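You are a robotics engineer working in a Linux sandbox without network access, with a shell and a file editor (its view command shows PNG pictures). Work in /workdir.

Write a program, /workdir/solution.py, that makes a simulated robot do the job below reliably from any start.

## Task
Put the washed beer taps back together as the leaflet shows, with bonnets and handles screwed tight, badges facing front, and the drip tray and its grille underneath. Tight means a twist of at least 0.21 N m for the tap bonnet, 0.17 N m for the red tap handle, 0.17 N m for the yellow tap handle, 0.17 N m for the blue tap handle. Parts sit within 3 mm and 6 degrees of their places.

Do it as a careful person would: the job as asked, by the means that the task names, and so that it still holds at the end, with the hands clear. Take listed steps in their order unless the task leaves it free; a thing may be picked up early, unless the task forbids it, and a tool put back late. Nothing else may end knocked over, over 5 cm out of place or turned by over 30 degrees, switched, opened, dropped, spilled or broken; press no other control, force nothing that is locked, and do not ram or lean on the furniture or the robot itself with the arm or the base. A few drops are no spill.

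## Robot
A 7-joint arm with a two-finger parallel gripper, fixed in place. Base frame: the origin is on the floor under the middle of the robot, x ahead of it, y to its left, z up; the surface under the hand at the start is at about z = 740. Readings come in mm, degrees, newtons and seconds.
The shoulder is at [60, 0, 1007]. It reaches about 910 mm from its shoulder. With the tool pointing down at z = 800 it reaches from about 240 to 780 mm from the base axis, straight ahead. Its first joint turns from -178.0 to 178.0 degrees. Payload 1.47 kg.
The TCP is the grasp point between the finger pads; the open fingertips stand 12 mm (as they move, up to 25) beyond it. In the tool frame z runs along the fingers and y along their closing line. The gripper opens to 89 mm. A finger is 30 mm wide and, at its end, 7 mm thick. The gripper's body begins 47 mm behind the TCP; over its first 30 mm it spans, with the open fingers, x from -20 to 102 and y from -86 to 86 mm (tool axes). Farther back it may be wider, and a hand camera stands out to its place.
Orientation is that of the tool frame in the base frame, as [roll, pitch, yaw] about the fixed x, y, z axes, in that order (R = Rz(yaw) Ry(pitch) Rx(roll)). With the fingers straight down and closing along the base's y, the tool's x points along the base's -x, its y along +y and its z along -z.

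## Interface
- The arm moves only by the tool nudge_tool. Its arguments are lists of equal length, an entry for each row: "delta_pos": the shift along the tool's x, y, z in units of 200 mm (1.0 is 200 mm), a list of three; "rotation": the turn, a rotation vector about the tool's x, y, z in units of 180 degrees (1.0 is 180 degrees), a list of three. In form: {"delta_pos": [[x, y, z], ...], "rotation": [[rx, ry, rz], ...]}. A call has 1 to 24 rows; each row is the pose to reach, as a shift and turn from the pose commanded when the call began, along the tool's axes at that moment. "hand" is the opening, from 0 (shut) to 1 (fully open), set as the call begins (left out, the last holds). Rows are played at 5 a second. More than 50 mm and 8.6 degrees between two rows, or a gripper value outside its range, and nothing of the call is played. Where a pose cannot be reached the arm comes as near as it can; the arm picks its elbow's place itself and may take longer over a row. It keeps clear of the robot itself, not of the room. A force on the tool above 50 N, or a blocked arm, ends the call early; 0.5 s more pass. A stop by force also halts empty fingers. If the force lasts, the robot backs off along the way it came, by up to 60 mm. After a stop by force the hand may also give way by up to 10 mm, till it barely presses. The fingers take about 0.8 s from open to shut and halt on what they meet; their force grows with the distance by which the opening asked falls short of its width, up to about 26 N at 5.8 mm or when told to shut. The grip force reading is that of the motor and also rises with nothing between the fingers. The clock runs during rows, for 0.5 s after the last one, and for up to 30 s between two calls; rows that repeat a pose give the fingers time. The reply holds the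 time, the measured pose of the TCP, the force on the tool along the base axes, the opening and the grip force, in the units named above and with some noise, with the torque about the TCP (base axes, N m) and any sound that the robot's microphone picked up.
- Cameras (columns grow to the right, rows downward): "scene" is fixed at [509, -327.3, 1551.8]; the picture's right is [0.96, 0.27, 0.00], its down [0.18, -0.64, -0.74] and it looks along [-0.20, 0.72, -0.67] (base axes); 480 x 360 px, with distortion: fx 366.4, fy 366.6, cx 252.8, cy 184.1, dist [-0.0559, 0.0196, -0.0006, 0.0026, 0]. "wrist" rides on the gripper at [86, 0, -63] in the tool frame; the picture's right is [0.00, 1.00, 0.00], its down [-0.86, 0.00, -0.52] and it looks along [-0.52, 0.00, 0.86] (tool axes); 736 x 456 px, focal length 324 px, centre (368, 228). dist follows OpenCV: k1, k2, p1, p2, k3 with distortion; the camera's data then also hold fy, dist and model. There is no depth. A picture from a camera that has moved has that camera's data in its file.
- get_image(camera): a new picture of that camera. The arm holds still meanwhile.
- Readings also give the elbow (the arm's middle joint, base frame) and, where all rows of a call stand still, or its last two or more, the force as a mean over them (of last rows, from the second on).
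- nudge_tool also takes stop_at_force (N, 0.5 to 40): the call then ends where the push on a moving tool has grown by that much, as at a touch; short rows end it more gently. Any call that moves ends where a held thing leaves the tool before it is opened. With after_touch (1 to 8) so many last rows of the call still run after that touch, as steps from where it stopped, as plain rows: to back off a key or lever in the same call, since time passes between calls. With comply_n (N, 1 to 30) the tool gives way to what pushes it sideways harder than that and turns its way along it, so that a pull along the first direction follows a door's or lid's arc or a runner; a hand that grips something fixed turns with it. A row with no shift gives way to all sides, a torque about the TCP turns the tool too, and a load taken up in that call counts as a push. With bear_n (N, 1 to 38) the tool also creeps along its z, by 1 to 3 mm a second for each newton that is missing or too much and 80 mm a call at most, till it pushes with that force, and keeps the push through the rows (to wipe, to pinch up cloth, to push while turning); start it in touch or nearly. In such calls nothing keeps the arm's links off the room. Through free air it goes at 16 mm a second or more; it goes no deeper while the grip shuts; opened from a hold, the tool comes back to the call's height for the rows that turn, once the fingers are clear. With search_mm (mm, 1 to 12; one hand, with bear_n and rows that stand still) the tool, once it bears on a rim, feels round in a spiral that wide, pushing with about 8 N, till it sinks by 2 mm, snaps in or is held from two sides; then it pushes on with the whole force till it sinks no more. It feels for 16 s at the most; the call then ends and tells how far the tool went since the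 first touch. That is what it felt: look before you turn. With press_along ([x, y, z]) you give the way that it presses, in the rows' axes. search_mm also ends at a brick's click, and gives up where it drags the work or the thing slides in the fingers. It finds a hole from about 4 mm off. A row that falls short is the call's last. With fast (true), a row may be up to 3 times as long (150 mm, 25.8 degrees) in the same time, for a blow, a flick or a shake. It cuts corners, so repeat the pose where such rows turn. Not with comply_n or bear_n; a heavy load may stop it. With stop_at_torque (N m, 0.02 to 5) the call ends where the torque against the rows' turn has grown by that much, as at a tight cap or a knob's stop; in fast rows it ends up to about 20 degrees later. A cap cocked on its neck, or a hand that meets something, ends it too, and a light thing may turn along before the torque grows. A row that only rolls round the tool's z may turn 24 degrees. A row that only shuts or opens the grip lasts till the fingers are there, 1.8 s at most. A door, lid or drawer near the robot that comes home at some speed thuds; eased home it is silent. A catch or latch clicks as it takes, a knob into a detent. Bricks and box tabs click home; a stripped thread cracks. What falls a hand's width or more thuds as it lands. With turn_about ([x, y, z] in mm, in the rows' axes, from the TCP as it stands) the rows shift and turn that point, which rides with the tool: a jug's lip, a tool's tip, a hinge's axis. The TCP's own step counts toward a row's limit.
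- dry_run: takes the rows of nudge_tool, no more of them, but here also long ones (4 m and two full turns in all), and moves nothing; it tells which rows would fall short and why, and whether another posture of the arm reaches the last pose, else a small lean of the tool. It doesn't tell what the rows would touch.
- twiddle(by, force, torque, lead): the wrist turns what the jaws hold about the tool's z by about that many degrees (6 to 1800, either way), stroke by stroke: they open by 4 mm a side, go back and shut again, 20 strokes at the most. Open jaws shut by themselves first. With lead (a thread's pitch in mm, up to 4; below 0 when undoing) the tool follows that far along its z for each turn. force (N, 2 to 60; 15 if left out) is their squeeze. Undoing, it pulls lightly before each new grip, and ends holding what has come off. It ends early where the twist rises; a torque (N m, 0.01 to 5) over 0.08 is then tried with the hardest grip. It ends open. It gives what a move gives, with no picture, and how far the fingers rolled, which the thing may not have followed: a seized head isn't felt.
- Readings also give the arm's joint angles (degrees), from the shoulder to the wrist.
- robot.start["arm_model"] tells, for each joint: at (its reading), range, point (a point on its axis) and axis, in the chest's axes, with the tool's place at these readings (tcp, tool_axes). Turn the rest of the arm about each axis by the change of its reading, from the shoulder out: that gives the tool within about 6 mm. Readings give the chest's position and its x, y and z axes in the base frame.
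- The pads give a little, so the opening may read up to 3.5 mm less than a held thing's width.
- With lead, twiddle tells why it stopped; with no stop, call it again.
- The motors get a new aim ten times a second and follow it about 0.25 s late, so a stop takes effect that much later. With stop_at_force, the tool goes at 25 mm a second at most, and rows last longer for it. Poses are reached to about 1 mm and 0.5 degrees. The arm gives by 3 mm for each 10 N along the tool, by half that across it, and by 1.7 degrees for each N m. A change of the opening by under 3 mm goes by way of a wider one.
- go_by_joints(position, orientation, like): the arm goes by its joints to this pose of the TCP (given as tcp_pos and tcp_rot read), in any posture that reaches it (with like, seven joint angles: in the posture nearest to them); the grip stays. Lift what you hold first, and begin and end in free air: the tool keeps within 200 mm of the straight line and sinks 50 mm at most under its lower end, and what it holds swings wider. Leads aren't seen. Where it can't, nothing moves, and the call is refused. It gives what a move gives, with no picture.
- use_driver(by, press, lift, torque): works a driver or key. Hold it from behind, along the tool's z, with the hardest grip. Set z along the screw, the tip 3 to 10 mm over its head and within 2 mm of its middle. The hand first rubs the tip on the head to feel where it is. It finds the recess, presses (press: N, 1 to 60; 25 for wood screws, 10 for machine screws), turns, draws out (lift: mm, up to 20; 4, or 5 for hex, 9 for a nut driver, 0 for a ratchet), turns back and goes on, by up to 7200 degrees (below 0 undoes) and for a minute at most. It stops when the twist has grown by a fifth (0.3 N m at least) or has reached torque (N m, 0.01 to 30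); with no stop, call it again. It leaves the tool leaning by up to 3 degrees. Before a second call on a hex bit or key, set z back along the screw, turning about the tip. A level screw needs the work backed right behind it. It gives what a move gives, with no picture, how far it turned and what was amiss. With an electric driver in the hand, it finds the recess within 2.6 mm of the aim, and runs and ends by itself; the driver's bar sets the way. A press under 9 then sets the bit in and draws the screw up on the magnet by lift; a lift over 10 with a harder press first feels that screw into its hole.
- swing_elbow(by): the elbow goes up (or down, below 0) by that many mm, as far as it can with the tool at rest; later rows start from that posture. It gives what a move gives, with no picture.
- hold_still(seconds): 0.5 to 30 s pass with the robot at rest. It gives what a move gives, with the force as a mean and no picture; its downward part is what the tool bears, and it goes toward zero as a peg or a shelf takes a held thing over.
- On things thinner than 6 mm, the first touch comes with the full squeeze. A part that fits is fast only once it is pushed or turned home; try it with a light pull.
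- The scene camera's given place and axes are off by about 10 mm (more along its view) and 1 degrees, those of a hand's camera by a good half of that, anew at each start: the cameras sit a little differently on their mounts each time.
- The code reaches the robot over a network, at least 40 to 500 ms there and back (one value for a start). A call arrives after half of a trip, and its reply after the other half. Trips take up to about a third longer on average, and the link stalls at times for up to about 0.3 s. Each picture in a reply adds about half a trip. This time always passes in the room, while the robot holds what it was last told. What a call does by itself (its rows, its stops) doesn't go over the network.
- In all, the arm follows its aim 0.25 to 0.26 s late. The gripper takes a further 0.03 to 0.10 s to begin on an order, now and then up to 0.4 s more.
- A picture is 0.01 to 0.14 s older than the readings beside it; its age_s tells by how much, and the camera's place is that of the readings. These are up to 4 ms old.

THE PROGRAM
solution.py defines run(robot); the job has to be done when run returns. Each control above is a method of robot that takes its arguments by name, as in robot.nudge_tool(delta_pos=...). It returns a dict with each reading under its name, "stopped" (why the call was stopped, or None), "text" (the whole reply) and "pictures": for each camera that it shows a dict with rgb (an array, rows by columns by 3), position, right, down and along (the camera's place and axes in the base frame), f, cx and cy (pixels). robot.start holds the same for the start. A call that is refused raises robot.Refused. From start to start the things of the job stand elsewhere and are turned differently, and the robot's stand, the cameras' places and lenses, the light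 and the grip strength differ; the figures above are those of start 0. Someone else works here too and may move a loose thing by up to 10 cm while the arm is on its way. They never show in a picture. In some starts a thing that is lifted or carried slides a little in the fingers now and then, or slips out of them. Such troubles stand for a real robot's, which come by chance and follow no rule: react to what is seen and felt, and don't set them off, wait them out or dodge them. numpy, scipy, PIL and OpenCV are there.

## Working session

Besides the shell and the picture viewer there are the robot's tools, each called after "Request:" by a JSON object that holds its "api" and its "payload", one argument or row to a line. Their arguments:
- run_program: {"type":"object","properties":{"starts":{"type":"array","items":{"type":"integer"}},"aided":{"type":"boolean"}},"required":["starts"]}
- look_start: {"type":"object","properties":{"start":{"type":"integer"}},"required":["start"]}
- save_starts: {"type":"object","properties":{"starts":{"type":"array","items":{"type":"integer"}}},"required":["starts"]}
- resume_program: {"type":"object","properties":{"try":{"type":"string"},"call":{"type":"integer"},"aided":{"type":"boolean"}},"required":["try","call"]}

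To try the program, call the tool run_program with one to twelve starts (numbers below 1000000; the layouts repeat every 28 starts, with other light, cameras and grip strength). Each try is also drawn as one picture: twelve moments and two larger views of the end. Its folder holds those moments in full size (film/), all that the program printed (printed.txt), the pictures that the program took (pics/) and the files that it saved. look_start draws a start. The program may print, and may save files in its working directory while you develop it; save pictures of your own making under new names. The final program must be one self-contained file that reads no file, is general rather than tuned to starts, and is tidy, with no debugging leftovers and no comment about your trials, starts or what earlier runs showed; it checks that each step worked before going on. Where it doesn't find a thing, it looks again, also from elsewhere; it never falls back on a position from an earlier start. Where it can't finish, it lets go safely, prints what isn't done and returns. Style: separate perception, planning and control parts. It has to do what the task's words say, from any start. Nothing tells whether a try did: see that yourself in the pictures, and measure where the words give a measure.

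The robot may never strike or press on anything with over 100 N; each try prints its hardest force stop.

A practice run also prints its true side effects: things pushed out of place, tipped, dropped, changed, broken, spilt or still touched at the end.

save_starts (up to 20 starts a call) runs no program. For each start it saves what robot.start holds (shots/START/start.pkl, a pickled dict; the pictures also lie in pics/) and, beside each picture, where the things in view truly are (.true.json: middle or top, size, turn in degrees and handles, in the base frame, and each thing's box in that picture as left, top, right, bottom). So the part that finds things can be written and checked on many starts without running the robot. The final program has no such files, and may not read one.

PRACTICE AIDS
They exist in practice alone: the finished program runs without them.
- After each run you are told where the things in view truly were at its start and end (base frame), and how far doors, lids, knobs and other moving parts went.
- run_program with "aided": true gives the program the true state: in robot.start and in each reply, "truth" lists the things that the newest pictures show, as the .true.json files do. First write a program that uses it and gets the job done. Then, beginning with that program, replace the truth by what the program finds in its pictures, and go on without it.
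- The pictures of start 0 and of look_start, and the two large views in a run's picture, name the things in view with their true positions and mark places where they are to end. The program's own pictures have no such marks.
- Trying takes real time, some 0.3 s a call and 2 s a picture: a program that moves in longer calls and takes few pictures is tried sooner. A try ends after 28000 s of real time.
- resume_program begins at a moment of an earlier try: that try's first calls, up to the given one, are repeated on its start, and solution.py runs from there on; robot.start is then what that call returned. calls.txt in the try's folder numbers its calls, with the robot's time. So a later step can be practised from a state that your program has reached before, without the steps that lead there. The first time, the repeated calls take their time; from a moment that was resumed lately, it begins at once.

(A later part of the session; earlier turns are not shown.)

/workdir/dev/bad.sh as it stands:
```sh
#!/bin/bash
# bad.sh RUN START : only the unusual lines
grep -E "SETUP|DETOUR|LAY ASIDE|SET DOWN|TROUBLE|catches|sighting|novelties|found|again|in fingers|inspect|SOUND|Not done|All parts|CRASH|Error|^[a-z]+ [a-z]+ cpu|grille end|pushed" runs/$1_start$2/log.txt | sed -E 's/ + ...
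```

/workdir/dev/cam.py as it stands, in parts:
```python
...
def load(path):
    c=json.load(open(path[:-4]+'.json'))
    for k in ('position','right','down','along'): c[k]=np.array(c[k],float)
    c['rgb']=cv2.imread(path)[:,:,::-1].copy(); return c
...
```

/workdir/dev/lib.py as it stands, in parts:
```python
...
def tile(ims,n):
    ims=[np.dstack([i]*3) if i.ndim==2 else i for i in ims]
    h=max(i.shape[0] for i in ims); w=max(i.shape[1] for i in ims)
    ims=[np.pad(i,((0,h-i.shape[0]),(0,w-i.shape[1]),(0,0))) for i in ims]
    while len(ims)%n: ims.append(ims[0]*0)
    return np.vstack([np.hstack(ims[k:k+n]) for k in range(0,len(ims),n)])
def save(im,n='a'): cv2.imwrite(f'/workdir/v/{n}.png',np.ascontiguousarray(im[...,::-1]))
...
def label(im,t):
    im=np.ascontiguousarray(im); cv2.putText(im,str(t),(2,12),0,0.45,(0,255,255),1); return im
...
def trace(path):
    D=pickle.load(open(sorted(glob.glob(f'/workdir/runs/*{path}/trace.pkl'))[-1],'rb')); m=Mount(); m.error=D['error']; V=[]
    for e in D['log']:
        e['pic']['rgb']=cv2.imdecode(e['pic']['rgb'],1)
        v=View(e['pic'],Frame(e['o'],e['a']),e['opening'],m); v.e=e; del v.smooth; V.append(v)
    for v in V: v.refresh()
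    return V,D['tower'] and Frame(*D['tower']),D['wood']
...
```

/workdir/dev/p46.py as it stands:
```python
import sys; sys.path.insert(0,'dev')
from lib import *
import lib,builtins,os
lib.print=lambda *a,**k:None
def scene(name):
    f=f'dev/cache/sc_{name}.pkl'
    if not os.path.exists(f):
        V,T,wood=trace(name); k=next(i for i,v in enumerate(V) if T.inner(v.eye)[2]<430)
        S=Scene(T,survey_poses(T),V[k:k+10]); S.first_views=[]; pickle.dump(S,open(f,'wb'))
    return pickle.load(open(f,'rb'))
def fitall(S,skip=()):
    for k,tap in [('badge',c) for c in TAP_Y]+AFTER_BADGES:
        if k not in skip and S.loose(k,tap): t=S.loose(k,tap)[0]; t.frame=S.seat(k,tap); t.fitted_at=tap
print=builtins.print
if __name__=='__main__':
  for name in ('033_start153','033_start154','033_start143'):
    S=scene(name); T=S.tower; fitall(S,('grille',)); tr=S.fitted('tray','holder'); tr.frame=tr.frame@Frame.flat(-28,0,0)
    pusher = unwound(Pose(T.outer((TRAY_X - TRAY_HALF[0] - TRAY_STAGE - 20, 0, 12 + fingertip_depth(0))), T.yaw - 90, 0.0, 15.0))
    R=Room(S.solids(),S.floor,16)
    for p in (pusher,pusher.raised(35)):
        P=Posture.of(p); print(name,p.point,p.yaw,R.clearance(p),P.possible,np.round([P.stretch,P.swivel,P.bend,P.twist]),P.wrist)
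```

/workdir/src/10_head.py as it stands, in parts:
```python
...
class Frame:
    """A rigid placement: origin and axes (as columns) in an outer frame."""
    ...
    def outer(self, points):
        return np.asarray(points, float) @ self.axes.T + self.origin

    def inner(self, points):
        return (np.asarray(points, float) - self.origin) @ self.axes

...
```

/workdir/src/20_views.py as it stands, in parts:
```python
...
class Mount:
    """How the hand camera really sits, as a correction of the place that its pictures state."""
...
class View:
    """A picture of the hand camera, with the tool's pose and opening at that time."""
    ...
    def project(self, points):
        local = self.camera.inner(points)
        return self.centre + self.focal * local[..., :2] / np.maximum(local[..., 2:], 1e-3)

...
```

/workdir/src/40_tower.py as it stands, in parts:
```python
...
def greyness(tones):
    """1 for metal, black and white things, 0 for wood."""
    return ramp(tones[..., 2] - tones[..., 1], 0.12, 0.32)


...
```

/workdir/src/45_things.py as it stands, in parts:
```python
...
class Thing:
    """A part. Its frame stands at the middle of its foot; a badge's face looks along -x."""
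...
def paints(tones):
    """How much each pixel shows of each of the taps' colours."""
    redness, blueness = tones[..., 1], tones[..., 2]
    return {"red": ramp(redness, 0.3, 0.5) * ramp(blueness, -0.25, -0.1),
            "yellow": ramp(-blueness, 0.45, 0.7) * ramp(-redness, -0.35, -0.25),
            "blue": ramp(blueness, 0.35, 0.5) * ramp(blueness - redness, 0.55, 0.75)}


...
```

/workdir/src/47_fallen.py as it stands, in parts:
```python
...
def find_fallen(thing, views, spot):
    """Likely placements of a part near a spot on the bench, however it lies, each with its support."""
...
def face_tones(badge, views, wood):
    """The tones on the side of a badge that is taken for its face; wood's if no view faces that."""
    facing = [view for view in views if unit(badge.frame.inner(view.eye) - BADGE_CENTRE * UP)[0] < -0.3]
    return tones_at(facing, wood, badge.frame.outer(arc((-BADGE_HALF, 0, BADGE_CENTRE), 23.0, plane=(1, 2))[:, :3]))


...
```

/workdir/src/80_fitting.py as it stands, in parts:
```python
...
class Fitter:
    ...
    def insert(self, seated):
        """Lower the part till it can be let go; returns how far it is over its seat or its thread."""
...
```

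```bash
cd /workdir; cat dev/v1.py; grep -n "def trace" -A16 dev/lib.py; grep -n "def show(" -A14 dev/lib.py; cat src/47_fallen.py; cat src/48_room.py
```

```text
import sys; sys.path.insert(0,'dev')
from lib import *
V,T,w=trace(sys.argv[1]); show(V,[int(a) for a in sys.argv[4:]],n=int(sys.argv[2]),s=float(sys.argv[3]))
71:def trace(path):
72-    D=pickle.load(open(sorted(glob.glob(f'/workdir/runs/*{path}/trace.pkl'))[-1],'rb')); m=Mount(); m.error=D['error']; V=[]
73-    for e in D['log']:
74-        e['pic']['rgb']=cv2.imdecode(e['pic']['rgb'],1)
75-        v=View(e['pic'],Frame(e['o'],e['a']),e['opening'],m); v.e=e; del v.smooth; V.append(v)
76-    for v in V: v.refresh()
77-    return V,D['tower'] and Frame(*D['tower']),D['wood']
78-def _smooth(self,name):
79-    if name=='smooth': return cv2.GaussianBlur(self.rgb.astype(np.float32),(0,0),0.6)
81-View.__getattr__=_smooth
82-def show(V,idx,box=None,n=4,s=1.0,name='a'):
83-    save(tile([label(cv2.resize(V[k].rgb if box is None else V[k].rgb[box[1]:box[3],box[0]:box[2]],None,fx=s,fy=s,interpolation=cv2.INTER_CUBIC if s>1 else cv2.INTER_AREA),f"{k} {V[k].e['tag']}") for k in idx],n),name)
84-def fk(start,q):
85-    M=pickle.load(open(f'/workdir/shots/{start}/start.pkl','rb')); A=M['arm_model']; J=[dict(point=p,axis=x,at=t) for p,x,t in zip(A['point'],A['axis'],A['at'])]
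86-    T=Frame(np.array(M['chest position'],float),np.array(M['chest axes'],float).T); pts=[]
87-    for j,a in zip(J,q):
82:def show(V,idx,box=None,n=4,s=1.0,name='a'):
83-    save(tile([label(cv2.resize(V[k].rgb if box is None else V[k].rgb[box[1]:box[3],box[0]:box[2]],None,fx=s,fy=s,interpolation=cv2.INTER_CUBIC if s>1 else cv2.INTER_AREA),f"{k} {V[k].e['tag']}") for k in idx],n),name)
84-def fk(start,q):
85-    M=pickle.load(open(f'/workdir/shots/{start}/start.pkl','rb')); A=M['arm_model']; J=[dict(point=p,axis=x,at=t) for p,x,t in zip(A['point'],A['axis'],A['at'])]
86-    T=Frame(np.array(M['chest position'],float),np.array(M['chest axes'],float).T); pts=[]
87-    for j,a in zip(J,q):
88-        p=np.array(j['point'],float); R=turn_by(unit(np.array(j['axis'],float))*(a-j['at'])); pts.append(T.outer(p))
89-        T=T@Frame(p-R@p,R)
90-    return np.array(pts+[T.outer(A['tcp'])])
91-def inhand(kinds=None):
92-    out=[]
93-    for h in pickle.load(open('/workdir/dev/cache/inhand.pkl','rb')):
94-        if kinds and h['held'][0] not in kinds: continue
95-        m=Mount(); m.error=h['err']; m.offsets=[h['off']]*5; v=View(h['pic'],Frame(h['o'],h['a']),h['opening'],m); v.h=h
96-        k=h['held'][0]; out.append((v,Thing(k,v.tool@Frame(*h['held'][1:]),h['tag'].split()[1] if k in('handle','badge') else '')))
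# ======================================================================================
# Perception: things that have fallen
# ======================================================================================


def changes(before, after, wood, plan, height):
    """How much of what two rounds of pictures show at each cell is new, and not bare bench."""
    total, count = 0.0, 0.0
    for view in after:
        earlier = min(before, key=lambda other: np.linalg.norm(other.eye - view.eye))
        (old, seen_old), (new, seen_new) = (plan.draw(one, against_wood(one.smooth, wood), height) for one in (earlier, view))
        seen = seen_old & seen_new
        if np.linalg.norm(earlier.eye - view.eye) < 8.0 and seen.sum() > 100:
            old += np.median((new - old)[seen], axis=0)
            change = np.maximum(np.maximum(new - cv2.dilate(old, None), cv2.erode(old, None) - new), 0)
            change = ramp(np.linalg.norm(change / np.float32([0.25, 0.12, 0.18]), axis=-1), 0.3, 1.0)
            total = total + seen * cv2.blur(change * ramp(oddness(new), 0.5, 1.0), (7, 7))
            count = count + seen
    return total / (count + 0.7) + np.zeros(plan.local.shape[:2])


def resting_frames(kind):
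    """The ways in which a part can rest on a level, with its middle over the origin."""
    if kind in PANS:
        return [Frame.flat(0, 0, 0, yaw) for yaw in range(0, 180, 3)]
    half, thick = HEIGHT[kind] / 2, {"badge": BADGE_HALF, "handle": 10.5}.get(kind, RADIUS[kind])
    tips = {"badge": (90, -90), "handle": (87,)}.get(kind, (90,))
    frames = [Frame.flat(0, 0, thick, yaw) @ Frame(np.zeros(3), turn_by([0, tip, 0])) @ Frame.flat(0, 0, -half)
              for tip in tips for yaw in range(0, 180 if kind in RINGS else 360, 8 if kind == "handle" else 12)]
    ends = {"badge": (), "bonnet": (0, 180)}.get(kind, (0,))
    return frames + [Frame(half * UP, turn_by([tip, 0, 0])) @ Frame.flat(0, 0, -half) for tip in ends]


def find_fallen(thing, views, spot):
    """Likely placements of a part near a spot on the bench, however it lies, each with its support."""
    reach = TRAY_HALF[1] if thing.kind in PANS else HEIGHT[thing.kind] / 2
    span = 16.0 + 0.6 * reach
    plan, level = Plan(Frame(spot, np.eye(3)), *[(-span - reach - 25, span + reach + 25)] * 2, 1.5), 12.0
    near = np.abs(plan.local).max(axis=-1) < span
    fields = [[cv2.GaussianBlur(layer, (0, 0), 0.7) for layer in edge_field(view, plan, level)] for view in views]
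    guesses = []
    for rest, floor in product(resting_frames(thing.kind), (0.0, 5.0, 10.0, 15.0)):
        guess = replace(thing, frame=Frame(spot + floor * UP, np.eye(3)) @ rest)
        votes = []
        for view, field in zip(views, fields):
            outline = guess.shape(guess.frame.inner(view.eye))
            points, ahead = (view.on_level(view.project(guess.frame.outer(outline[:, :3] + step * outline[:, 3:])), spot[2] + level)
                             for step in (0.0, 0.5))
            votes.append(edge_votes(field, plan, np.hstack([(points - spot) * [1, 1, 0], ahead - points])))
        _, score, _, cell = cv2.minMaxLoc(np.where(near, np.mean(votes, axis=0), -1.0))
        guesses.append((score, replace(guess, frame=Frame(plan.point(*cell) - spot, np.eye(3)) @ guess.frame)))
    fits, tried = [], []
    for _, guess in sorted(guesses, key=lambda entry: -entry[0]):
        if len(tried) < 6 and all(np.linalg.norm(turn_vector(guess.frame.axes @ other.T)) > 20 for other in tried):
            tried.append(guess.frame.axes)
            fits += settled(guess, views)
    return fits


def settled(thing, views):
    """A part fitted as it rests now, and fitted with any tilt, which has to be the clearly better."""
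    doubt = 0.05 if thing.kind in COLOURED else 0.12
    tilted, support = refined(thing, views, "xyzabc", (5, 4, 3, 2, 2), thing.pivot)
    return [refined(thing, views, thing.freedom + "z", (5, 4, 3, 2, 2), thing.pivot), (tilted, support - doubt)]


def upper_skin(thing):
    """Points on the side of a part that is turned up, where its colour shows."""
    kind = thing.kind
    if thing.lying:
        return thing.frame.outer(line(0.35 * HEIGHT[kind] * UP, 0.85 * HEIGHT[kind] * UP, 0.5)[:, :3]) + 0.85 * RADIUS[kind] * UP
    return thing.middle + arc(HEIGHT[kind] / 2 * UP, 0.75 * RADIUS[kind])[:, :3]


def face_tones(badge, views, wood):
    """The tones on the side of a badge that is taken for its face; wood's if no view faces that."""
    facing = [view for view in views if unit(badge.frame.inner(view.eye) - BADGE_CENTRE * UP)[0] < -0.3]
    return tones_at(facing, wood, badge.frame.outer(arc((-BADGE_HALF, 0, BADGE_CENTRE), 23.0, plane=(1, 2))[:, :3]))


def bore_contrast(bonnet, views):
    """How clearly the wide bore shows in a bonnet's foot; middling if no view faces the foot."""
    bore, contrasts = arc((0, 0, 0), BONNET_BORE, spacing=1.0), []
    for view in views:
        if unit(bonnet.frame.inner(view.eye))[2] < -0.3:
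            points, tangents = bonnet.frame.outer(bore[:, :3]), bore[:, 3:] @ bonnet.frame.axes.T
            contrasts.append(np.median(nearest_edges(view, points, tangents, 1.5)[2]))
    return np.median(contrasts) if contrasts else 15.0


def recognised(thing, views, wood):
    """A fitted outline turned the way round that the pictures show; None if its colour is wrong."""
    kind = thing.kind
    if kind in PANS:
        return thing
    if kind == "badge":
        sides = [(side, face_tones(side, views, wood)) for side in (thing, thing.reversed)]
        faces = [side for side, tones in sides if paints(tones)[thing.colour] > 0.1]
        backs = [side.reversed for side, tones in sides if tones[0] < -0.55 and greyness(tones) > 0.5]
        edge_on = not thing.lying and not any(tones.any() for _, tones in sides)
        return next(iter(faces + backs), thing if edge_on else None)
    tones = tones_at(views, wood, upper_skin(thing))
    if kind in RINGS:
        right, reverse = name_ring(tones) == kind and oddness(tones) > 0.6, thing.axis[2] < 0
    elif kind == "bonnet":
        right, reverse = greyness(tones) > 0.5, bore_contrast(thing.reversed, views) > bore_contrast(thing, views)
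    else:
        right, reverse = paints(tones)[thing.colour] > 0.1, False
    return (thing.reversed if reverse else thing) if right else None


def over_seat(thing, views, seat):
    """A part on the upright through its seat, at the height that the views bear out best, and its support."""
    top = 14.0 if thing.kind == "badge" else STUD_TOP - SEAT[thing.kind]
    fits = [refined(replace(thing, frame=seat @ Frame.flat(0, 0, rise)), views, "z") for rise in np.arange(0, top + 2, 3.0)]
    return max(fits, key=lambda fit: fit[1] - 0.002 * abs(seat.inner(fit[0].frame.origin)[2]))


def in_fingers(thing, view):
    """Where a held thing is, if it has slid or swung between the pads; None if it has not."""
    tool = view.tool
    closing = tool.axes[:, 1]
    upward = unit(UP - closing[2] * closing)
    pads = Frame(tool.outer((fingertip_depth(view.opening) - 6) * UP), np.column_stack([np.cross(closing, upward), closing, upward]))

    def moved(slide, swing):
        return pads @ Frame(-slide * UP, turn_by([0, swing, 0])) @ pads.inverse() @ thing.frame

    def rating(change):
        return backing(view, moved(*change), thing.shape) - 0.002 * abs(change[0]) - 0.005 * abs(change[1])

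    unmoved = max(rating((slide, 0)) for slide in range(-3, 2))
    if unmoved >= (0.3 if thing.kind == "badge" else 0.5):
        return None
    swings = np.linspace(-1, 1, 13) * (9 if thing.kind == "handle" else 18)
    change = max(product(np.arange(-2.0, min(HEIGHT[thing.kind], 21.0)), swings), key=rating)
    print('      in fingers', change, f'{unmoved:.2f} {rating(change):.2f}')
    return moved(*change) if rating(change) >= max(0.55, unmoved + 0.2) else None


# ======================================================================================
# Perception: what else stands on the bench
# ======================================================================================


def never_wood(views, wood, plan, heights):
    """For each height, the cells through which no view sees the bench's wood."""
    points = np.stack([plan.points(height) for height in heights]).reshape(-1, plan.local.shape[1], 3)
    blocked = np.ones(points.shape[:2], bool)
    for view in views:
        odd, pixels = oddness(against_wood(view.smooth, wood)), view.project(points)
        blocked &= (view.sample(odd, pixels) > 0.8) | (view.sample(view.clear, pixels) < 255)
    return blocked.reshape(len(heights), -1, points.shape[1])


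def leaflet_shape(eye):
    """Its frame stands at the middle of the bottom edge, and it leans back along x."""
    top = turn_by([0, LEAFLET_LEAN, 0]) @ (LEAFLET_LENGTH * UP)
    left, right = np.array([[0, LEAFLET_HALF, LEAFLET_FOOT], [0, -LEAFLET_HALF, LEAFLET_FOOT]])
    return np.vstack([line(*ends, spacing=8.0) for ends in ((left, right), (left, left + top), (right, right + top))])


def find_leaflet(views, wood, tower):
    """The board with the leaflet, which stands behind the tower, and its outline's support."""
    plan = Plan(tower, (0, 260), (-480, 280), 3.0)
    blocked = never_wood(views, wood, plan, [0.0])[0]
    half = LEAFLET_HALF
    patches = [(0, 1.0, [(0, 15, -half, half)]), (0, -1.0, [(-15, 0, -half, half)]),
               (0, -0.2, [(0, 20, half + 5, half + 30), (0, 20, -half - 30, -half - 5)])]
    rough, _ = match_patches(plan, [blocked], np.ones_like(blocked), patches, range(-14, 15))
    return max((fit_shape(views, rough @ Frame.flat(0, y, 0), leaflet_shape, "xyc", (8, 5, 3)) for y in (-12, 0, 12)),
               key=lambda fit: fit[1])


def leaflet_solid(leaflet):
    face = leaflet @ Frame(LEAFLET_FOOT * UP, turn_by([0, LEAFLET_LEAN, 0]))
    return Solid.block((0, 120), (-LEAFLET_HALF - 4, LEAFLET_HALF + 4), (-10, LEAFLET_LENGTH + 4)).within(face)


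def find_clutter(views, wood, tower, leaflet, things):
    """Blocks that enclose all else that stands on the bench, and spots that lie well on it."""
    plan, heights, tile = Plan(tower, (-400, 200), (-660, 420), 5.0), np.arange(0, 240, 10.0), 6
    ground = plan.points(0.0)
    tops = 10.0 * np.cumprod(never_wood(views, wood, plan, heights), axis=0).sum(axis=0)

    bare = cv2.morphologyEx(np.uint8(tops == 0), cv2.MORPH_OPEN, np.ones((5, 5), np.uint8))
    outline = max(cv2.findContours(bare, cv2.RETR_EXTERNAL, cv2.CHAIN_APPROX_SIMPLE)[0], key=cv2.contourArea)
    bench = cv2.fillConvexPoly(np.zeros_like(bare), cv2.convexHull(outline), 1)
    from_edge = plan.step * cv2.distanceTransform(bench, cv2.DIST_L2, 3)
    tower_and_shade = Solid.block((PLATE_X[0], 200), (-PLATE_Y, PLATE_Y), (0, 10)).within(tower)
    known = Space([tower_and_shade] + [solid for thing in things for solid in thing.solids])
    before_leaflet = leaflet.frame.inner(ground)[..., 0] < -leaflet.half[0] - 12.0
    taken = np.uint8((tops > 0) & (known.distance(ground + 2 * UP, 20.0) > 10.0) & before_leaflet & (from_edge > 12))
    taken = cv2.morphologyEx(taken, cv2.MORPH_OPEN, np.ones((3, 3), np.uint8)) > 0
    racked = [thing for thing in things if thing.kind in COLOURED and not (thing.fitted_at or thing.lying)]
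    if racked:
        distances = np.array([np.linalg.norm((ground - thing.middle)[..., :2], axis=-1) for thing in racked])
        rack_tops = np.array([RACK_TOP[thing.kind] for thing in racked])[distances.argmin(axis=0)]
        tops = np.where(distances.min(axis=0) < 110, np.minimum(tops, rack_tops), tops)

    blocks = [Solid.rod((0, 0, 0), (0, 0, PEG_HEIGHT), 4.0).within(thing.frame) for thing in racked if thing.kind == "handle"]
    tiles = np.add.outer(np.arange(len(tops)) // tile * 1000, np.arange(tops.shape[1]) // tile)
    for cells in (taken & (tiles == index) for index in np.unique(tiles[taken])):
        x, y, _ = plan.local[cells].T
        block = Solid.block((x.min() - 3, x.max() + 3), (y.min() - 3, y.max() + 3), (0, tops[cells].max()))
        blocks.append(block.within(tower))
    return blocks, ground[::3, ::3][from_edge[::3, ::3] > 60]
```

```bash
cd /workdir; python3 dev/v1.py 036_start4 3 0.7 5 12 13 72 169 198
```

```text
(no output)
```

View /workdir/v/a.png

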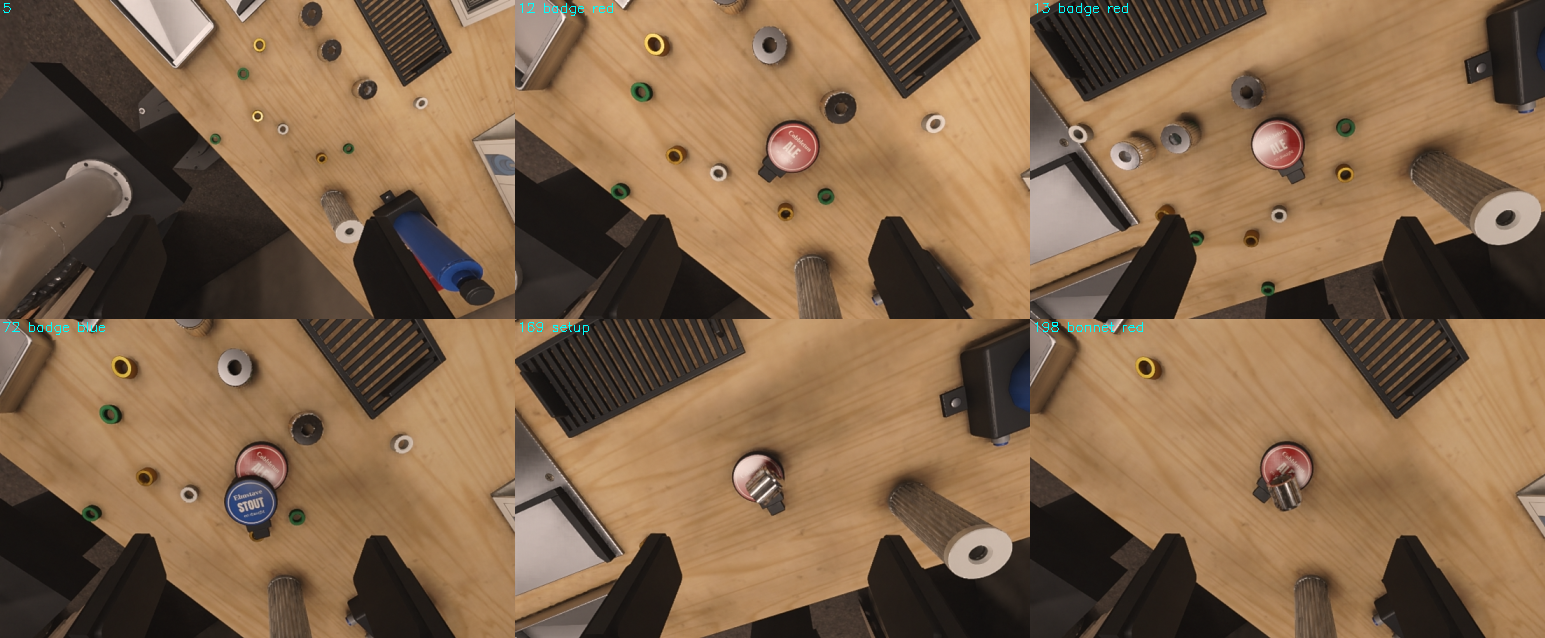

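```bash
cd /workdir; grep -n "def paints" -B1 -A14 src/45_things.py; grep -n "def tones_at" -A12 src/*.py; grep -n "def against_wood" -A12 src/*.py; cat > dev/p63.py <<'EOF'
import sys; sys.path.insert(0,'dev')
from p46 import *
np.set_printoptions(precision=2,suppress=True)
V,T,wood=trace('036_start4'); views=V[12:15]
th=Thing('badge',T,'red'); f,s=max(find_fallen(th,views,T.outer((-141,-338,0))),key=lambda x:x[1]); print(T.inner(f.middle),s)
for side in (f,f.reversed):
    t=face_tones(side,views,wood); print(side.overturned,t,paints(t),greyness(t))
    for v in views: print('   ',face_tones(side,[v],wood))
EOF
python3 dev/p63.py; dev/bad.sh 036 155 130 | grep -v -E "novelties|catches|None 0.[0-4]" | head -40
```

```text
158-
159:def paints(tones):
160-    """How much each pixel shows of each of the taps' colours."""
161-    redness, blueness = tones[..., 1], tones[..., 2]
162-    return {"red": ramp(redness, 0.3, 0.5) * ramp(blueness, -0.25, -0.1),
163-            "yellow": ramp(-blueness, 0.45, 0.7) * ramp(-redness, -0.35, -0.25),
164-            "blue": ramp(blueness, 0.35, 0.5) * ramp(blueness - redness, 0.55, 0.75)}
165-
166-
167-def tones_at(views, wood, points):
168-    """The typical tones of some points in the views that show most of them; wood's if none does."""
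169-    shown = [(view, view.shows(points)) for view in views]
170-    tones = [np.median(against_wood(view.sample(view.rgb, view.project(points[seen])), wood), axis=0)
171-             for view, seen in shown if seen.mean() > 0.5]
172-    return np.median(tones, axis=0) if tones else np.zeros(3)
173-
src/45_things.py:167:def tones_at(views, wood, points):
src/45_things.py-168-    """The typical tones of some points in the views that show most of them; wood's if none does."""
src/45_things.py-169-    shown = [(view, view.shows(points)) for view in views]
src/45_things.py-170-    tones = [np.median(against_wood(view.sample(view.rgb, view.project(points[seen])), wood), axis=0)
src/45_things.py-171-             for view, seen in shown if seen.mean() > 0.5]
src/45_things.py-172-    return np.median(tones, axis=0) if tones else np.zeros(3)
src/45_things.py-173-
src/45_things.py-174-
src/45_things.py-175-def name_ring(tones):
src/45_things.py-176-    """White is a washer, green a seal and brass a collar."""
src/45_things.py-177-    _, redness, blueness = tones
src/45_things.py-178-    return "seal" if redness < -0.3 else "washer" if blueness > 0.1 else "collar"
src/45_things.py-179-
src/20_views.py:161:def against_wood(rgb, wood):
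src/20_views.py-162-    """Lightness, redness and blueness on a log scale, all zero for the bench's wood."""
src/20_views.py-163-    logs = np.log((rgb.astype(np.float32) + 8) / (wood.astype(np.float32) + 8))
src/20_views.py-164-    red, green, blue = np.moveaxis(logs, -1, 0)
src/20_views.py-165-    return np.stack([logs.mean(axis=-1), red - green, blue - green], axis=-1)
src/20_views.py-166-
src/20_views.py-167-
src/20_views.py-168-def oddness(tones):
src/20_views.py-169-    """Above 1 for what is neither the bench's wood nor a shadow on it."""
src/20_views.py-170-    return np.linalg.norm(tones / np.float32([0.6, 0.12, 0.18]), axis=-1)
src/20_views.py-171-
src/20_views.py-172-
src/20_views.py-173-def ramp(value, low, high):
[-140.54 -333.28    4.96] 0.6391304347826087
True [0. 0. 0.] {'red': np.float32(0.0), 'yellow': np.float32(0.0), 'blue': np.float32(0.0)} 0.0
    [0. 0. 0.]
    [0. 0. 0.]
    [0. 0. 0.]
False [-0.17  0.19  0.23] {'red': np.float32(0.0), 'yellow': np.float32(0.0), 'blue': np.float32(0.0)} 0.0
    [0.04 0.15 0.24]
    [-0.17  0.19  0.23]
    [-0.53  0.5   0.17]
badge blue cpu 22
 [13] 78s SETUP tipped blue badge w 68.0 0.1 
 sighting (([-237.8, -261.4, 5.1]), ([0.6, 0.8, 0. ]), True) 0.73
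 [16] 90s found [-237.8 -261.4 5.1] axis [0.6 0.8 0. ] w 88.7 0.0 
badge blue cpu 28
Setback with the badge (blue): it found no way there; nothing moved.
 [17] 110s TROUBLE it found no way there; nothing moved at [ -89.4 -290.1 281.8] w 57.0 27.5 
 again [-1.6 -2. 0. ] 0.60
 [22] 141s SET DOWN [-184.2 301.1 45. ] axis [ 0. -0. 1.] w 88.8 0.1 
badge yellow cpu 30
 again [-1.9 -2.1 0. ] 0.50
badge red cpu 31
 again [-2.7 -2. 0. ] 0.59
 [35] 247s SETUP tipped red badge w 68.3 0.1 
 sighting None 0.80
 sighting None 0.78
badge red cpu 77
 sighting None 0.79
 [105] 594s TROUBLE it is nowhere to be seen at [-94.4 208.8 169.8] w 88.8 0.0 
seal yellow cpu 133
collar yellow cpu 135
 [134] 1032s SETUP washer at [-135. 40. 9.8] axis [-0. -0. 1.] pitch -62/-62 up False h 0.6 w 26.8 0.0 
 sighting (([-135.3, 39.5, 10.1]), ([0., 0., 1.]), True) 1.04
 [137] 1056s found [-135.3 39.5 10.1] axis [0. 0. 1.] w 88.9 0.0 
seal red cpu 143
 [142] 1156s SETUP bonnet at [-220. -240. 14.9] axis [ 0.6 -0.8 0. ] pitch -62/28 up False h 14.2 w 38.5 0.1 
 again [1.8 0.1 0. ] 0.44
SETUP impossible bonnet
 sighting (([-221.7, -240.8, 26.5]), ([ 0.6, -0.8, 0. ]), True) 0.64
 [148] 1184s found [-221.7 -240.8 26.5] axis [ 0.6 -0.8 0. ] w 88.8 0.0 
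bonnet red cpu 151
 [153] 1308s SETUP collar at [-220. -240. 9.5] axis [-0.2 -1. 0. ] pitch -62/28 up False h 17.6 w 26.6 0.1 
 sighting (([-219.8, -241.7, 20.3]), ([0.2, 1. , 0. ]), True) 0.93
 [156] 1323s found [-219.8 -241.7 20.3] axis [0.2 1. 0. ] w 88.7 0.0 
collar red cpu 155
 [157] 1342s LAY ASIDE w 11.9 27.9 
 [157] 1358s TROUBLE it had to be taken into the open first at [-220.2 -240.6 169.6] w 30.3 0.1 
 sighting (([-206.2, -242.8, 21. ]), ([-0.6, 0.8, 0. ]), True) 0.79
 [161] 1372s found [-206.2 -242.8 21. ] axis [-0.6 0.8 0. ] w 88.7 0.0 
collar red cpu 160
```

```bash
cd /workdir; grep -n -A9 "^badge blue cpu 92" runs/036_start4/log.txt | cut -c1-170; grep -A16 "^badge blue cpu 92" runs/036_start4/log.txt | tail -7| cut -c1-170; grep -A7 "^badge blue cpu 28" runs/036_start155/log.txt | cut -c1-200; grep -n go_by runs/036_start155/calls.txt | head -5 | cut -c1-250; grep -c "found no way" runs/03[2-6]_start*/log.txt | grep -v ":0"
```

```text
26:badge blue cpu 92
27-      hover [-0.3  0.   0. ] [-0.   0.  -0.8] 0.28
28-      again [-0. -0.  0.] 0.56
29-      hover [0.2 0.7 0. ] [-0.   0.  -0.8] 0.28
30-   [80] 464s miss [ 0.2 -0.1 -0.5] F [-0.3, 0.3, 0.3] Tz -0.01 w 71.9 0.0 
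31-   [80] 468s holds [-155.3 -339.8   13.4] axis [-0.7 -0.7  0. ] yaw -329 pitch 28 q [ 101  -11 -131  143   46   23   76] F [0.6, 0.4, -1.3] Tz 0.0 w 58.1 27.6 
32-   in hand off [ 15.   -8.9 -11.8] tilt 161
33-      in fingers (np.float64(20.0), np.float64(-3.0000000000000013)) 0.26 0.41
34-   [81] 491s rests at -7.8 off [ 1.1 -0.4] turn 0 F [0.3, -0.1, 0.2] Tz 0.01 w 58.1 27.6 
35-   [81] 491s lets go off [ 1.1 -0.4 -7.8] F [0.3, -0.1, 0.2] Tz 0.01 w 58.1 27.6 
   [82] 494s inspect blue badge [0.  0.  0.2] support 0.21 F [0.2, -0.5, 0.0] Tz -0.01 w 65.5 0.0 
   [84] 516s inspect blue badge [ 0.   0.  -0.1] support 0.16 F [-0.2, -0.2, 0.8] Tz -0.02 w 89.0 0.1 
Setback with the badge (blue): it is not in its place.
   [84] 516s TROUBLE it is not in its place at [-38.5 -81.8 341.7] F [-0.2, -0.2, 0.8] Tz -0.02 w 89.0 0.1 
      spy []
      sighting (array([ -0. , -76. , 252.1]), array([0., 0., 1.]), True) 0.34
      sighting None 0.32
badge blue cpu 28
      hover [-0.2 -0.6  0. ] [ 0.  -0.   1.3] 0.55
   [17] 102s miss [0.2 0.9 0.3] F [0.3, -0.8, -0.8] Tz 0.0 w 71.9 0.1 
   [17] 106s holds [-238.1 -261.6    5.1] axis [0.6 0.8 0. ] yaw -169 pitch 28 q [ 31  33   6 100 -12  74 -12] F [0.1, 0.1, -1.3] Tz -0.01 w 57.0 27.8 
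Setback with the badge (blue): it found no way there; nothing moved.
   [17] 110s TROUBLE it found no way there; nothing moved at [ -89.4 -290.1  281.8] F [-0.4, -0.2, 0.2] Tz -0.01 w 57.0 27.5 
   in hand off [-1.   0.1 -1.3] tilt 47
      spy [([579.0, 329.0, 999.0], -57.0, 47)]
1:1 1.9 s go_by_joints
903:903 1916.1 s go_by_joints
929:929 1959.0 s go_by_joints
1582:1582 3442.3 s go_by_joints
runs/036_start147/log.txt:2
runs/036_start155/log.txt:2
runs/036_start159/log.txt:5
runs/036_start165/log.txt:2
runs/036_start176/log.txt:2
```

```bash
cd /workdir; for s in 147 176; do echo == $s; dev/bad.sh 036 $s 118 | grep -v -E "novelties|catches|None 0.[0-5]|Setback|again|sighting.*0.[0-4].$|inspect" | awk '/ cpu /{h=$0; next} {if(h){print h; h=""} print}' | sed -E 's/ w [0-9.]+ [0-9.]+ ?$//' | grep -v sighting | head -75; done
```

```text
== 147
badge red cpu 22
 [14] 106s SETUP tipped red badge
 [30] 197s found [-181.5 -247.9 5.4] axis [-0.7 0.8 0. ]
badge blue cpu 45
 [33] 269s SETUP tipped blue badge
 [36] 287s found [-197.3 -255.7 5.2] axis [-1. -0.1 0. ]
badge blue cpu 51
 [37] 313s TROUBLE it found no way there; nothing moved at [ -90.5 -289.5 279.9]
 [42] 356s SET DOWN [-259.7 291. 45. ] axis [-0. 0. 1.]
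handle blue cpu 57
 SOUND 630s heard: thud
 [58] 630s TROUBLE it slipped out of the fingers at [-136.2 -76. 359.8]
 [87] 828s found [-254.5 -3.4 19.3] axis [ 0.7 -0.7 0.1]
handle blue cpu 102
 DETOUR blue handle [ 0.7 -0.7 0.1] False (-62, True, 7) 0s
 DETOUR blue handle [ 0.7 -0.7 0.1] False (-62, True, 7) 0s
 [92] 896s TROUBLE the fingers shut to 21.9 mm on it at [-242.2 -2.6 35.4]
handle blue cpu 155
 [178] 1417s TROUBLE it is nowhere to be seen at [-82.6 270.6 170.2]
collar yellow cpu 216
 [190] 1645s SETUP washer at [-100. 40. 9.8] axis [-0. -0. 1.] pitch -62/-62 up False h 1.3
 [193] 1676s found [-100.5 40.6 7.7] axis [0. 0. 1.]
seal red cpu 224
 SOUND 1756s heard: thud
 [198] 1756s SETUP failed it slipped out of the fingers
 [214] 1844s found [-172.8 -328.6 15.2] axis [-1. 0.3 0. ]
bonnet red cpu 238
 [221] 2001s SETUP collar at [-250. -330. 9.5] axis [-1. 0.3 0. ] pitch -62/28 up False h 5.8
 [224] 2022s found [-250.5 -331.9 9.4] axis [-1. 0.3 0. ]
collar red cpu 242
 [225] 2044s LAY ASIDE
 [225] 2063s TROUBLE it had to be taken into the open first at [-247.7 -328.6 170.5]
 [229] 2079s found [-241.6 -335.5 9.2] axis [1. 0.2 0. ]
handle yellow cpu 247
 [236] 2239s SETUP red handle at [-190. -285. 12.3] axis [-1. -0.1 0. ] pitch -62/28 up False h 1.5
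 [239] 2259s found [-191.9 -284. 11.6] axis [-1. -0.1 0.1]
tray holder cpu 255
 [244] 2385s TROUBLE it slipped out of the fingers at [-294.7 -63.7 73.9]
 [248] 2400s found [-253.9 -60.1 11.5] axis [0. 0. 1.]
tray holder cpu 266
 [254] 2467s pushed [-167.7 -0.3 36.7]
grille holder cpu 267
 [256] 2509s grille end at 8.8
 [256] 2516s grille end at 20.8
 [256] 2516s TROUBLE it does not lie level in the tray at [-125.7 88.9 69.9]
 [260] 2552s found [-56.2 -89. 10.4] axis [0. 0. 1.]
grille holder cpu 276
 DETOUR grille [0. 0. 1.] False None 0s
 [260] 2552s TROUBLE it is out of reach at [-114. -20. 348.2]
 [264] 2585s found [-111.2 -27.9 28. ] axis [0. 0. 1.]
grille holder cpu 286
 [273] 2704s TROUBLE the fingers met something on their way down to it at [-130. 64.8 71.5]
 [277] 2737s found [-109.4 -1.9 29. ] axis [0. 0. 1.]
grille holder cpu 298
 [282] 2813s TROUBLE the fingers met something on their way down to it at [-129. 83.5 70.6]
 [286] 2850s found [-119.2 -17.4 7.8] axis [0. 0. 1.]
grille holder cpu 310
 DETOUR grille [0. 0. 1.] False None 0s
 [286] 2850s TROUBLE it is out of reach at [-117.6 -22.6 349.6]
handle blue cpu 311
 [344] 3252s TROUBLE it is nowhere to be seen at [-159.4 278.1 170.8]
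grille holder cpu 374
 DETOUR grille [0. 0. 1.] False None 0s
 [345] 3252s TROUBLE it is out of reach at [-159.4 278.1 170.8]
Not done: the handle (blue), because it is nowhere to be seen.
Not done: the grille (holder), because it is out of reach.
== 176
badge red cpu 18
 [13] 87s SETUP tipped red badge
 [16] 103s found [-291.3 -200.6 4.7] axis [ 0.2 -1. 0. ]
badge blue cpu 26
 [19] 172s SETUP tipped blue badge
 [22] 186s found [-273.3 -185.8 5.2] axis [1. 0.2 0. ]
badge yellow cpu 32
 [25] 228s TROUBLE it found no way there; nothing moved at [-90.7 290.7 280.5]
badge yellow cpu 33
 SOUND 251s heard: thud
 [27] 251s TROUBLE it slipped out of the fingers at [-20.3 -2.7 330.2]
 [46] 359s found [-97.9 -67.7 9.5] axis [-1. 0.1 0. ]
badge yellow cpu 47
 DETOUR yellow badge [-1. 0.1 0. ] True (-55, False, 10) 0s
 [51] 416s SET DOWN [-256.6 272.5 45. ] axis [-0. 0. 1.]
seal blue cpu 49
 SOUND 483s heard: thud
 [56] 483s TROUBLE it slipped out of the fingers at [-71.5 -76.6 302.7]
 [72] 587s found [-171.1 74.4 4.6] axis [0. 0. 1.]
bonnet blue cpu 61
 [75] 638s TROUBLE it slipped out of the fingers at [ -89.7 -261.6 180.9]
 [92] 717s found [ -56.2 -306.4 14.5] axis [ 1. -0. 0.]
collar yellow cpu 82
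 [115] 1142s SETUP washer at [-135. 40. 9.8] axis [ 0. -0. 1.] pitch -62/-62 up False h -0.3
 [118] 1171s found [-134.1 40.3 10. ] axis [0. 0. 1.]
seal red cpu 90
 DETOUR seal [0. 0. 1.] False (-30, True, 17) 2s
 [121] 1228s TROUBLE the fingers shut to 0.0 mm on it at [-171. 74.3 35.1]
 [125] 1259s found [-171.1 74.4 4. ] axis [0. 0. 1.]
seal red cpu 97
 DETOUR seal [0. 0. 1.] False (-30, True, 25) 3s
 [126] 1289s TROUBLE the fingers shut to 0.0 mm on it at [-172.6 74.3 34.9]
 [130] 1321s found [-170.8 74.5 4.9] axis [0. 0. 1.]
seal red cpu 105
 DETOUR seal [0. 0. 1.] False (-30, True, 33) 3s
 [131] 1352s TROUBLE the fingers shut to 0.0 mm on it at [-171.6 74.3 35.8]
 [160] 1527s found [-171.1 74.6 4.7] axis [0. 0. 1.]
seal red cpu 132
 DETOUR seal [0. 0. 1.] False (-30, True, 41) 3s
 [161] 1560s TROUBLE the fingers shut to 0.2 mm on it at [-172.9 74. 35.7]
 [193] 1754s found [-170.9 74.6 4.7] axis [0. 0. 1.]
seal red cpu 166
 DETOUR seal [0. 0. 1.] False (-30, True, 49) 3s
 [194] 1782s TROUBLE the fingers shut to 0.0 mm on it at [-172.3 74.6 35.3]
seal red cpu 198
 DETOUR seal [0. 0. 1.] False (-30, True, 17) 2s
 [237] 2054s TROUBLE the fingers shut to 0.0 mm on it at [-172.4 73.6 35.1]
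 [241] 2084s found [-171. 74.7 4.7] axis [0. 0. 1.]
seal red cpu 207
 DETOUR seal [0. 0. 1.] False (-30, True, 25) 2s
 [242] 2111s TROUBLE the fingers shut to 0.2 mm on it at [-172.8 74.4 35.1]
 [246] 2144s found [-171. 74.7 4.7] axis [0. 0. 1.]
seal red cpu 214
 DETOUR seal [0. 0. 1.] False (-30, True, 33) 3s
 [247] 2172s TROUBLE the fingers shut to 0.1 mm on it at [-172.7 74.3 35.1]
 [279] 2365s found [-171. 74.6 4.5] axis [0. 0. 1.]
seal red cpu 244
 DETOUR seal [0. 0. 1.] False (-30, True, 41) 3s
 [280] 2396s TROUBLE the fingers shut to 0.3 mm on it at [-171.5 74.2 34.8]
seal red cpu 272
 DETOUR seal [0. 0. 1.] False (-30, True, 13) 2s
 SOUND 2701s heard: thud
 [322] 2701s SETUP failed it slipped out of the fingers
 [338] 2795s found [-129.1 -146.2 14.5] axis [-1. -0.2 0. ]
bonnet red cpu 291
 DETOUR bonnet [-1. -0.2 0. ] False None 0s
 [339] 2820s LAY ASIDE
 SOUND 2824s heard: thud
 [339] 2824s TROUBLE it slipped out of the fingers at [-208.3 -256.6 139.5]
 [356] 2908s found [-179.7 -226.7 14.2] axis [1. 0.1 0. ]
bonnet red cpu 304
 [358] 2983s TROUBLE it does not go in at [-87.4 77.3 247. ]
 [363] 3031s SET DOWN [-279.2 -345.3 15. ] axis [-0. -0. 1.]
bonnet red cpu 306
 [365] 3104s TROUBLE it does not go in at [-71.5 75.1 265.1]
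```

```bash
cd /workdir; cat > dev/bad2.sh <<'EOF'
#!/bin/bash
dev/bad.sh $1 $2 ${3:-112} | grep -v -E "novelties|catches|Setback|again|sighting|inspect|SOUND|grille end|pushed" | awk '/ cpu /{h=$1" "$2":"; next} {if(h&&h!=l){print h; l=h}; h=""; print}' | sed -E 's/ w [0-9.]+( [0-9.]+)? ?$//; s/ pitch -62\/28 up False//; s/\.[0-9]([], ])/\1/g; s/TROUBLE/T/'
EOF
chmod +x dev/bad2.sh; echo 176; dev/bad2.sh 036 176 | tail -n 17; for s in 159 160; do echo == $s; dev/bad2.sh 036 $s; done; echo == 155; dev/bad2.sh 036 155 | tail -n 16
```

```text
176
 [372] 3210s T it does not go in at [-71 76. 264]
 [377] 3242s SET DOWN [-279 -344 15. ] axis [0. 0. 1.]
 [378] 3258s T it slipped out of the fingers at [-214 -154. 186]
 [395] 3338s found [-297 -256 15] axis [ 1. -0 0. ]
 in fingers ((17.0), (0.0)) 0.28 0.51
 [402] 3507s SETUP collar at [-235. -240. 9] axis [0 0 0. ] h 2.9
 [405] 3520s found [-234. -242 9] axis [0 0 0. ]
collar red:
 [406] 3539s LAY ASIDE
 [406] 3557s T it had to be taken into the open first at [-235 -239 170]
 [410] 3570s found [-218 -245 9] axis [-0 0 0. ]
handle yellow:
 in fingers ((0.0), (-3.0000000000000004)) 0.50 0.97
 [418] 3763s SETUP red handle at [-280. -330. 12] axis [-0 -1. 0. ] h -0.5
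 [421] 3782s found [-276. -329 11] axis [-0 -1. 0]
grille holder:
All parts are in place, and the bonnets and handles are tight.
== 159
badge red:
 [13] 90s SETUP tipped red badge
 [16] 103s found [-263 307 4] axis [-0 0 0. ]
badge blue:
 [19] 166s SETUP tipped blue badge
 [22] 183s found [-250 277 4] axis [0 0 0. ]
 [23] 207s T it found no way there; nothing moved at [ -90. -288 280. ]
 [28] 250s SET DOWN [-66 281 45. ] axis [-0. -0. 1.]
collar yellow:
 [62] 807s SETUP failed it found no way there; nothing moved
 [62] 809s SET DOWN [ -95 -288. 254] axis [0 0 0]
 [62] 811s SET DOWN [ -95 -288. 254] axis [0 0 0]
 [62] 813s SET DOWN [ -95 -288. 254] axis [0 0 0]
 [65] 842s found [-100 -287 4] axis [0. 0. 1.]
seal red:
 [70] 932s SETUP bonnet at [-220. -255. 15.] axis [0 0 0. ] h 0.1
 [73] 947s found [-220 -254 14] axis [0 0 0. ]
bonnet red:
 [74] 968s LAY ASIDE
 [74] 984s T it had to be taken into the open first at [-145 -253 170. ]
 [100] 1126s found [-136 -257. 16] axis [-0 -0 0. ]
 DETOUR bonnet [-0 -0 0. ] False (-62, True, 6) 0s
 [101] 1158s T it found no way there; nothing moved at [ -90 -289 280]
 in fingers ((5.0), (9.0)) 0.47 0.63
 [106] 1188s SET DOWN [-143 -253. 15. ] axis [ 0. -0. 1.]
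 [107] 1200s T the fingers shut to 39 mm on it at [-142 -252 37]
 [176] 1692s SETUP collar at [-145. -315. 9] axis [-0 0 0. ] h 5.0
 [179] 1704s found [-143 -318 8] axis [-0 0 0. ]
collar red:
 [180] 1722s LAY ASIDE
 [180] 1736s T it had to be taken into the open first at [-146. -315 169]
 [184] 1750s found [-141 -315 8] axis [-0 0 0. ]
 [185] 1767s T it slipped out of the fingers at [-140 -312 67]
 [189] 1782s found [-140 -298 5. ] axis [0. 0. 1.]
handle yellow:
 [196] 1932s SETUP red handle at [-130. -240. 12] axis [0 0 0. ] h -0.6
 [199] 1946s found [-130 -237 10] axis [0 0 0]
grille holder:
All parts are in place, and the bonnets and handles are tight.
== 160
badge red:
 [13] 81s SETUP tipped red badge
 [16] 96s found [-287 301 4] axis [0 0 0. ]
badge blue:
 [19] 164s SETUP tipped blue badge
 [22] 179s found [-278 313 4] axis [ 0 -0 0. ]
 [23] 208s T there is no clear way at [ -89 -290 279]
 [28] 255s SET DOWN [-266 302 6. ] axis [ 1. 0 -0. ]
collar yellow:
 [65] 835s SETUP washer at [-135. -50. 9] axis [-0. -0. 1.] pitch -62/-62 up False h -0.6
 [68] 860s found [-134 -50 8] axis [0. 0. 1.]
seal red:
 [73] 966s SETUP bonnet at [-135. -0. 19] axis [-1. 0 0. ] h 1.3
 [76] 985s found [-134 1 18] axis [ 1. -0 0. ]
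bonnet red:
 DETOUR bonnet [ 1. -0 0. ] False (-55, False, 11) 0s
 [77] 1005s SET DOWN [-135 3 67] axis [ 1. -0 -0. ]
 [77] 1005s T it slipped out of the fingers at [-138 8 81]
 [106] 1169s found [-172 60 12] axis [-0 -0 -0. ]
 DETOUR bonnet [-0 -0 -0. ] False None 0s
 [107] 1195s LAY ASIDE
 [107] 1211s T it had to be taken into the open first at [-218 -344 171]
 [136] 1356s found [-216 -344 14. ] axis [-0 1. 0. ]
 [137] 1374s T the fingers met something on their way down to it at [-212 -338 33]
 [166] 1521s found [-215. -349 13] axis [1. 0 0. ]
 DETOUR bonnet [1. 0 0. ] False (-62, True, 6) 0s
 [167] 1543s T the fingers met something on their way down to it at [-218 -346. 39]
 [196] 1697s found [-217 -347 13. ] axis [-1. -0 -0. ]
 DETOUR bonnet [-1. -0 -0. ] False (-62, True, 18) 1s
 [197] 1720s T the fingers met something on their way down to it at [-221 -345 34. ]
 [226] 1869s found [-217 -347 13] axis [-1. -0 0. ]
 DETOUR bonnet [-1. -0 0. ] False (-55, True, 18) 1s
SETUP not in place
collar red:
 [235] 2026s T it is no longer where it was at [-288 -258 175]
 [312] 2398s T it is nowhere to be seen at [-86 198 169]
tray holder:
 [321] 2508s T it is no longer where it was at [-225 -32 182]
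 [338] 2592s found [-290 -244 22] axis [0. 0. 1.]
collar red:
 [355] 2804s SETUP red handle at [-265. -270. 12] axis [-0 0 0. ] h 0.6
 [358] 2816s found [-265 -269 10] axis [-0 0 0]
handle red:
 in fingers ((0.0), (5.999999999999998)) 0.47 0.87
 [361] 2865s T it does not meet its thread at [-89 79 314]
 in fingers ((2.0), (-6.000000000000001)) 0.26 0.60
 [367] 2908s SET DOWN [-265. -195. 42.] axis [ 0. -0. 1.]
 [367] 2908s T it is no longer where it was at [-263 -215 211]
 [371] 2922s found [-277 -191 40] axis [0. 0. 1.]
All parts are in place, and the bonnets and handles are tight.
== 155
 [168] 1524s SETUP red handle at [-220. -240. 12] axis [ 0 -1. 0. ] h 14.0
 [202] 1744s found [-221. -240 22] axis [ 0. -1. -0.]
handle red:
 in fingers ((2.0), (0.0)) 0.44 0.46
badge red:
 DETOUR red badge [0 0 0. ] True None 1s
 [267] 2286s T it is out of reach at [-92 215 170]
 DETOUR red badge [0 0 0. ] True None 1s
 [362] 2859s T it is out of reach at [-91 215 169]
 DETOUR red badge [-0 -0 0] True (-48, False, 16) 1s
 [458] 3428s T the fingers shut to 0 mm on it at [-122 21 53]
 [459] 3438s T a move ended 17 mm short at [-156 16 358]
 [497] 3674s found [-101. 10 21] axis [0 0 0. ]
 DETOUR red badge [0 0 0. ] True None 1s
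 [497] 3674s T it is out of reach at [-91 215 170]
Not done: the badge (red), because it is out of reach.
```

```bash
cd /workdir
awk '/SETUP not in place/,/SETUP red handle/' runs/036_start160/log.txt | grep -v -E "None 0.[0-5]|miss|spy" | sed -E 's/ F \[.*//; s/array//g; s/ +/ /g' | cut -c1-170 | head -42
```

```text
SETUP not in place
collar red cpu 238
 hover [-1.9 -1.7 0. ] [ 0. 0. -0.] 0.21
 again [-0.6 3.1 0. ] 0.10
Setback with the collar (red): it is no longer where it was.
 [235] 2026s TROUBLE it is no longer where it was at [-288.1 -258.1 175.9]
 novelties [([-288.7, -250.1]), ([-264.6, 185.2]), ([-118.1, 278.3]), ([-31.9, 278. ]), ([ 48.7, 272.5])]
 sighting (([-271.8, 197.3, 12.9]), ([-0.6, 0.8, 0. ]), True) 0.29
collar red cpu 260
 sighting (([-231.7, 43.2, 10.6]), ([0., 0., 1.]), True) 0.02
 novelties [([-288.5, -250. ]), ([-264.7, 185.1]), ([-118.3, 278.5]), ([-33.5, 277.1]), ([ 48.9, 272.2])]
 sighting (([-251.1, 183.1, 18.6]), ([0., 1., 0.]), True) 0.25
 sighting (([ 32.6, 268.8, 22.9]), ([0.7, 0.7, 0. ]), True) 0.33
Setback with the collar (red): it is nowhere to be seen.
 [312] 2398s TROUBLE it is nowhere to be seen at [-86.7 198.6 169.9]
handle yellow cpu 284
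 hover [0.8 0.7 0. ] [ 0. 0. -0.] 0.88
 [314] 2414s holds [-100. 158.9 56. ] axis [0. 0. 1.] yaw -175 pitch -16 q [ 77 32 -15 94 6 40 12]
 [315] 2423s rests at -0.1 off [0.1 0. ] turn 0
 [315] 2426s 0 + 120 pitch -17
 [315] 2426s lets go off [-0.9 11.8 3.9]
 [315] 2432s 120 + 120 pitch -16
 [315] 2438s 240 + 120 pitch -16
 [315] 2444s 360 + 120 pitch -16
 [315] 2449s 480 + 120 pitch -16
 [315] 2455s 600 + 120 pitch -16
 [315] 2461s 720 + 120 pitch -16
 [315] 2467s 840 + 120 pitch -16
 [315] 2473s 960 + 120 pitch -16
 [315] 2477s 1080 + 3 pitch -16
 [315] 2480s 1083 + 12 pitch -16
 [316] 2484s 1095 + 66 pitch -16
tray holder cpu 285
 hover [-0.4 -0.3 0. ] [0. 0. 0.1] 0.03
 again [ 5.9 -3.8 0. ] 0.06
Setback with the tray (holder): it is no longer where it was.
 [321] 2508s TROUBLE it is no longer where it was at [-225.9 -32.7 182.2]
 sighting (([-206.3, 25.6, 19.3]), ([0., 0., 1.]), True) 0.27
 novelties [([-288.7, -250. ]), ([-264.7, 185.1]), ([-90.2, 164.2]), ([-73.8, 276.4]), ([ 48.6, 272. ])]
 sighting (([-290.9, -244.9, 22.9]), ([0., 0., 1.]), True) 0.81
 [338] 2592s found [-290.9 -244.9 22.9] axis [0. 0. 1.]
tray holder cpu 321
```

```bash
cd /workdir; cat > dev/v2.py <<'EOF'
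import sys; sys.path.insert(0,'dev')
from lib import *
# v2.py size scale cols  run:X,Y,Z:i,j,k ...   crops round a tower-frame point
size,s,n=int(sys.argv[1]),float(sys.argv[2]),int(sys.argv[3]); ims=[]; C={}
for a in sys.argv[4:]:
    name,p,idx=a.split(':')
    if name not in C: C={name:pickle.load(open(f'runs/{name}/trace.pkl','rb'))}
    D=C[name]; m=Mount(); m.error=D['error']; T=Frame(*D['tower'])
    for k in map(int,idx.split(',')):
        e=D['log'][k]; pic=dict(e['pic']); pic['rgb']=cv2.imdecode(pic['rgb'],1); v=View(pic,Frame(e['o'],e['a']),e['opening'],m)
        u=v.project(T.outer([list(map(float,p.split(',')))]))[0]
        ims.append(label(cv2.resize(cv2.getRectSubPix(v.rgb,(size,size),tuple(map(float,u))),None,fx=s,fy=s,interpolation=cv2.INTER_CUBIC),f'{name[9:]}:{k}'))
save(tile(ims,n),'a')
EOF
python3 dev/v2.py 90 2.2 8 036_start160:-216,-344,14:107,108,109,136,137,138,139,166 036_start176:-179,-226,14:353,354,355,356 036_start176:-279,-345,15:360,361,362,363 036_start159:-140,-255,15:74,75,76,100,103,104,105,106
```

```text
(no output)
```

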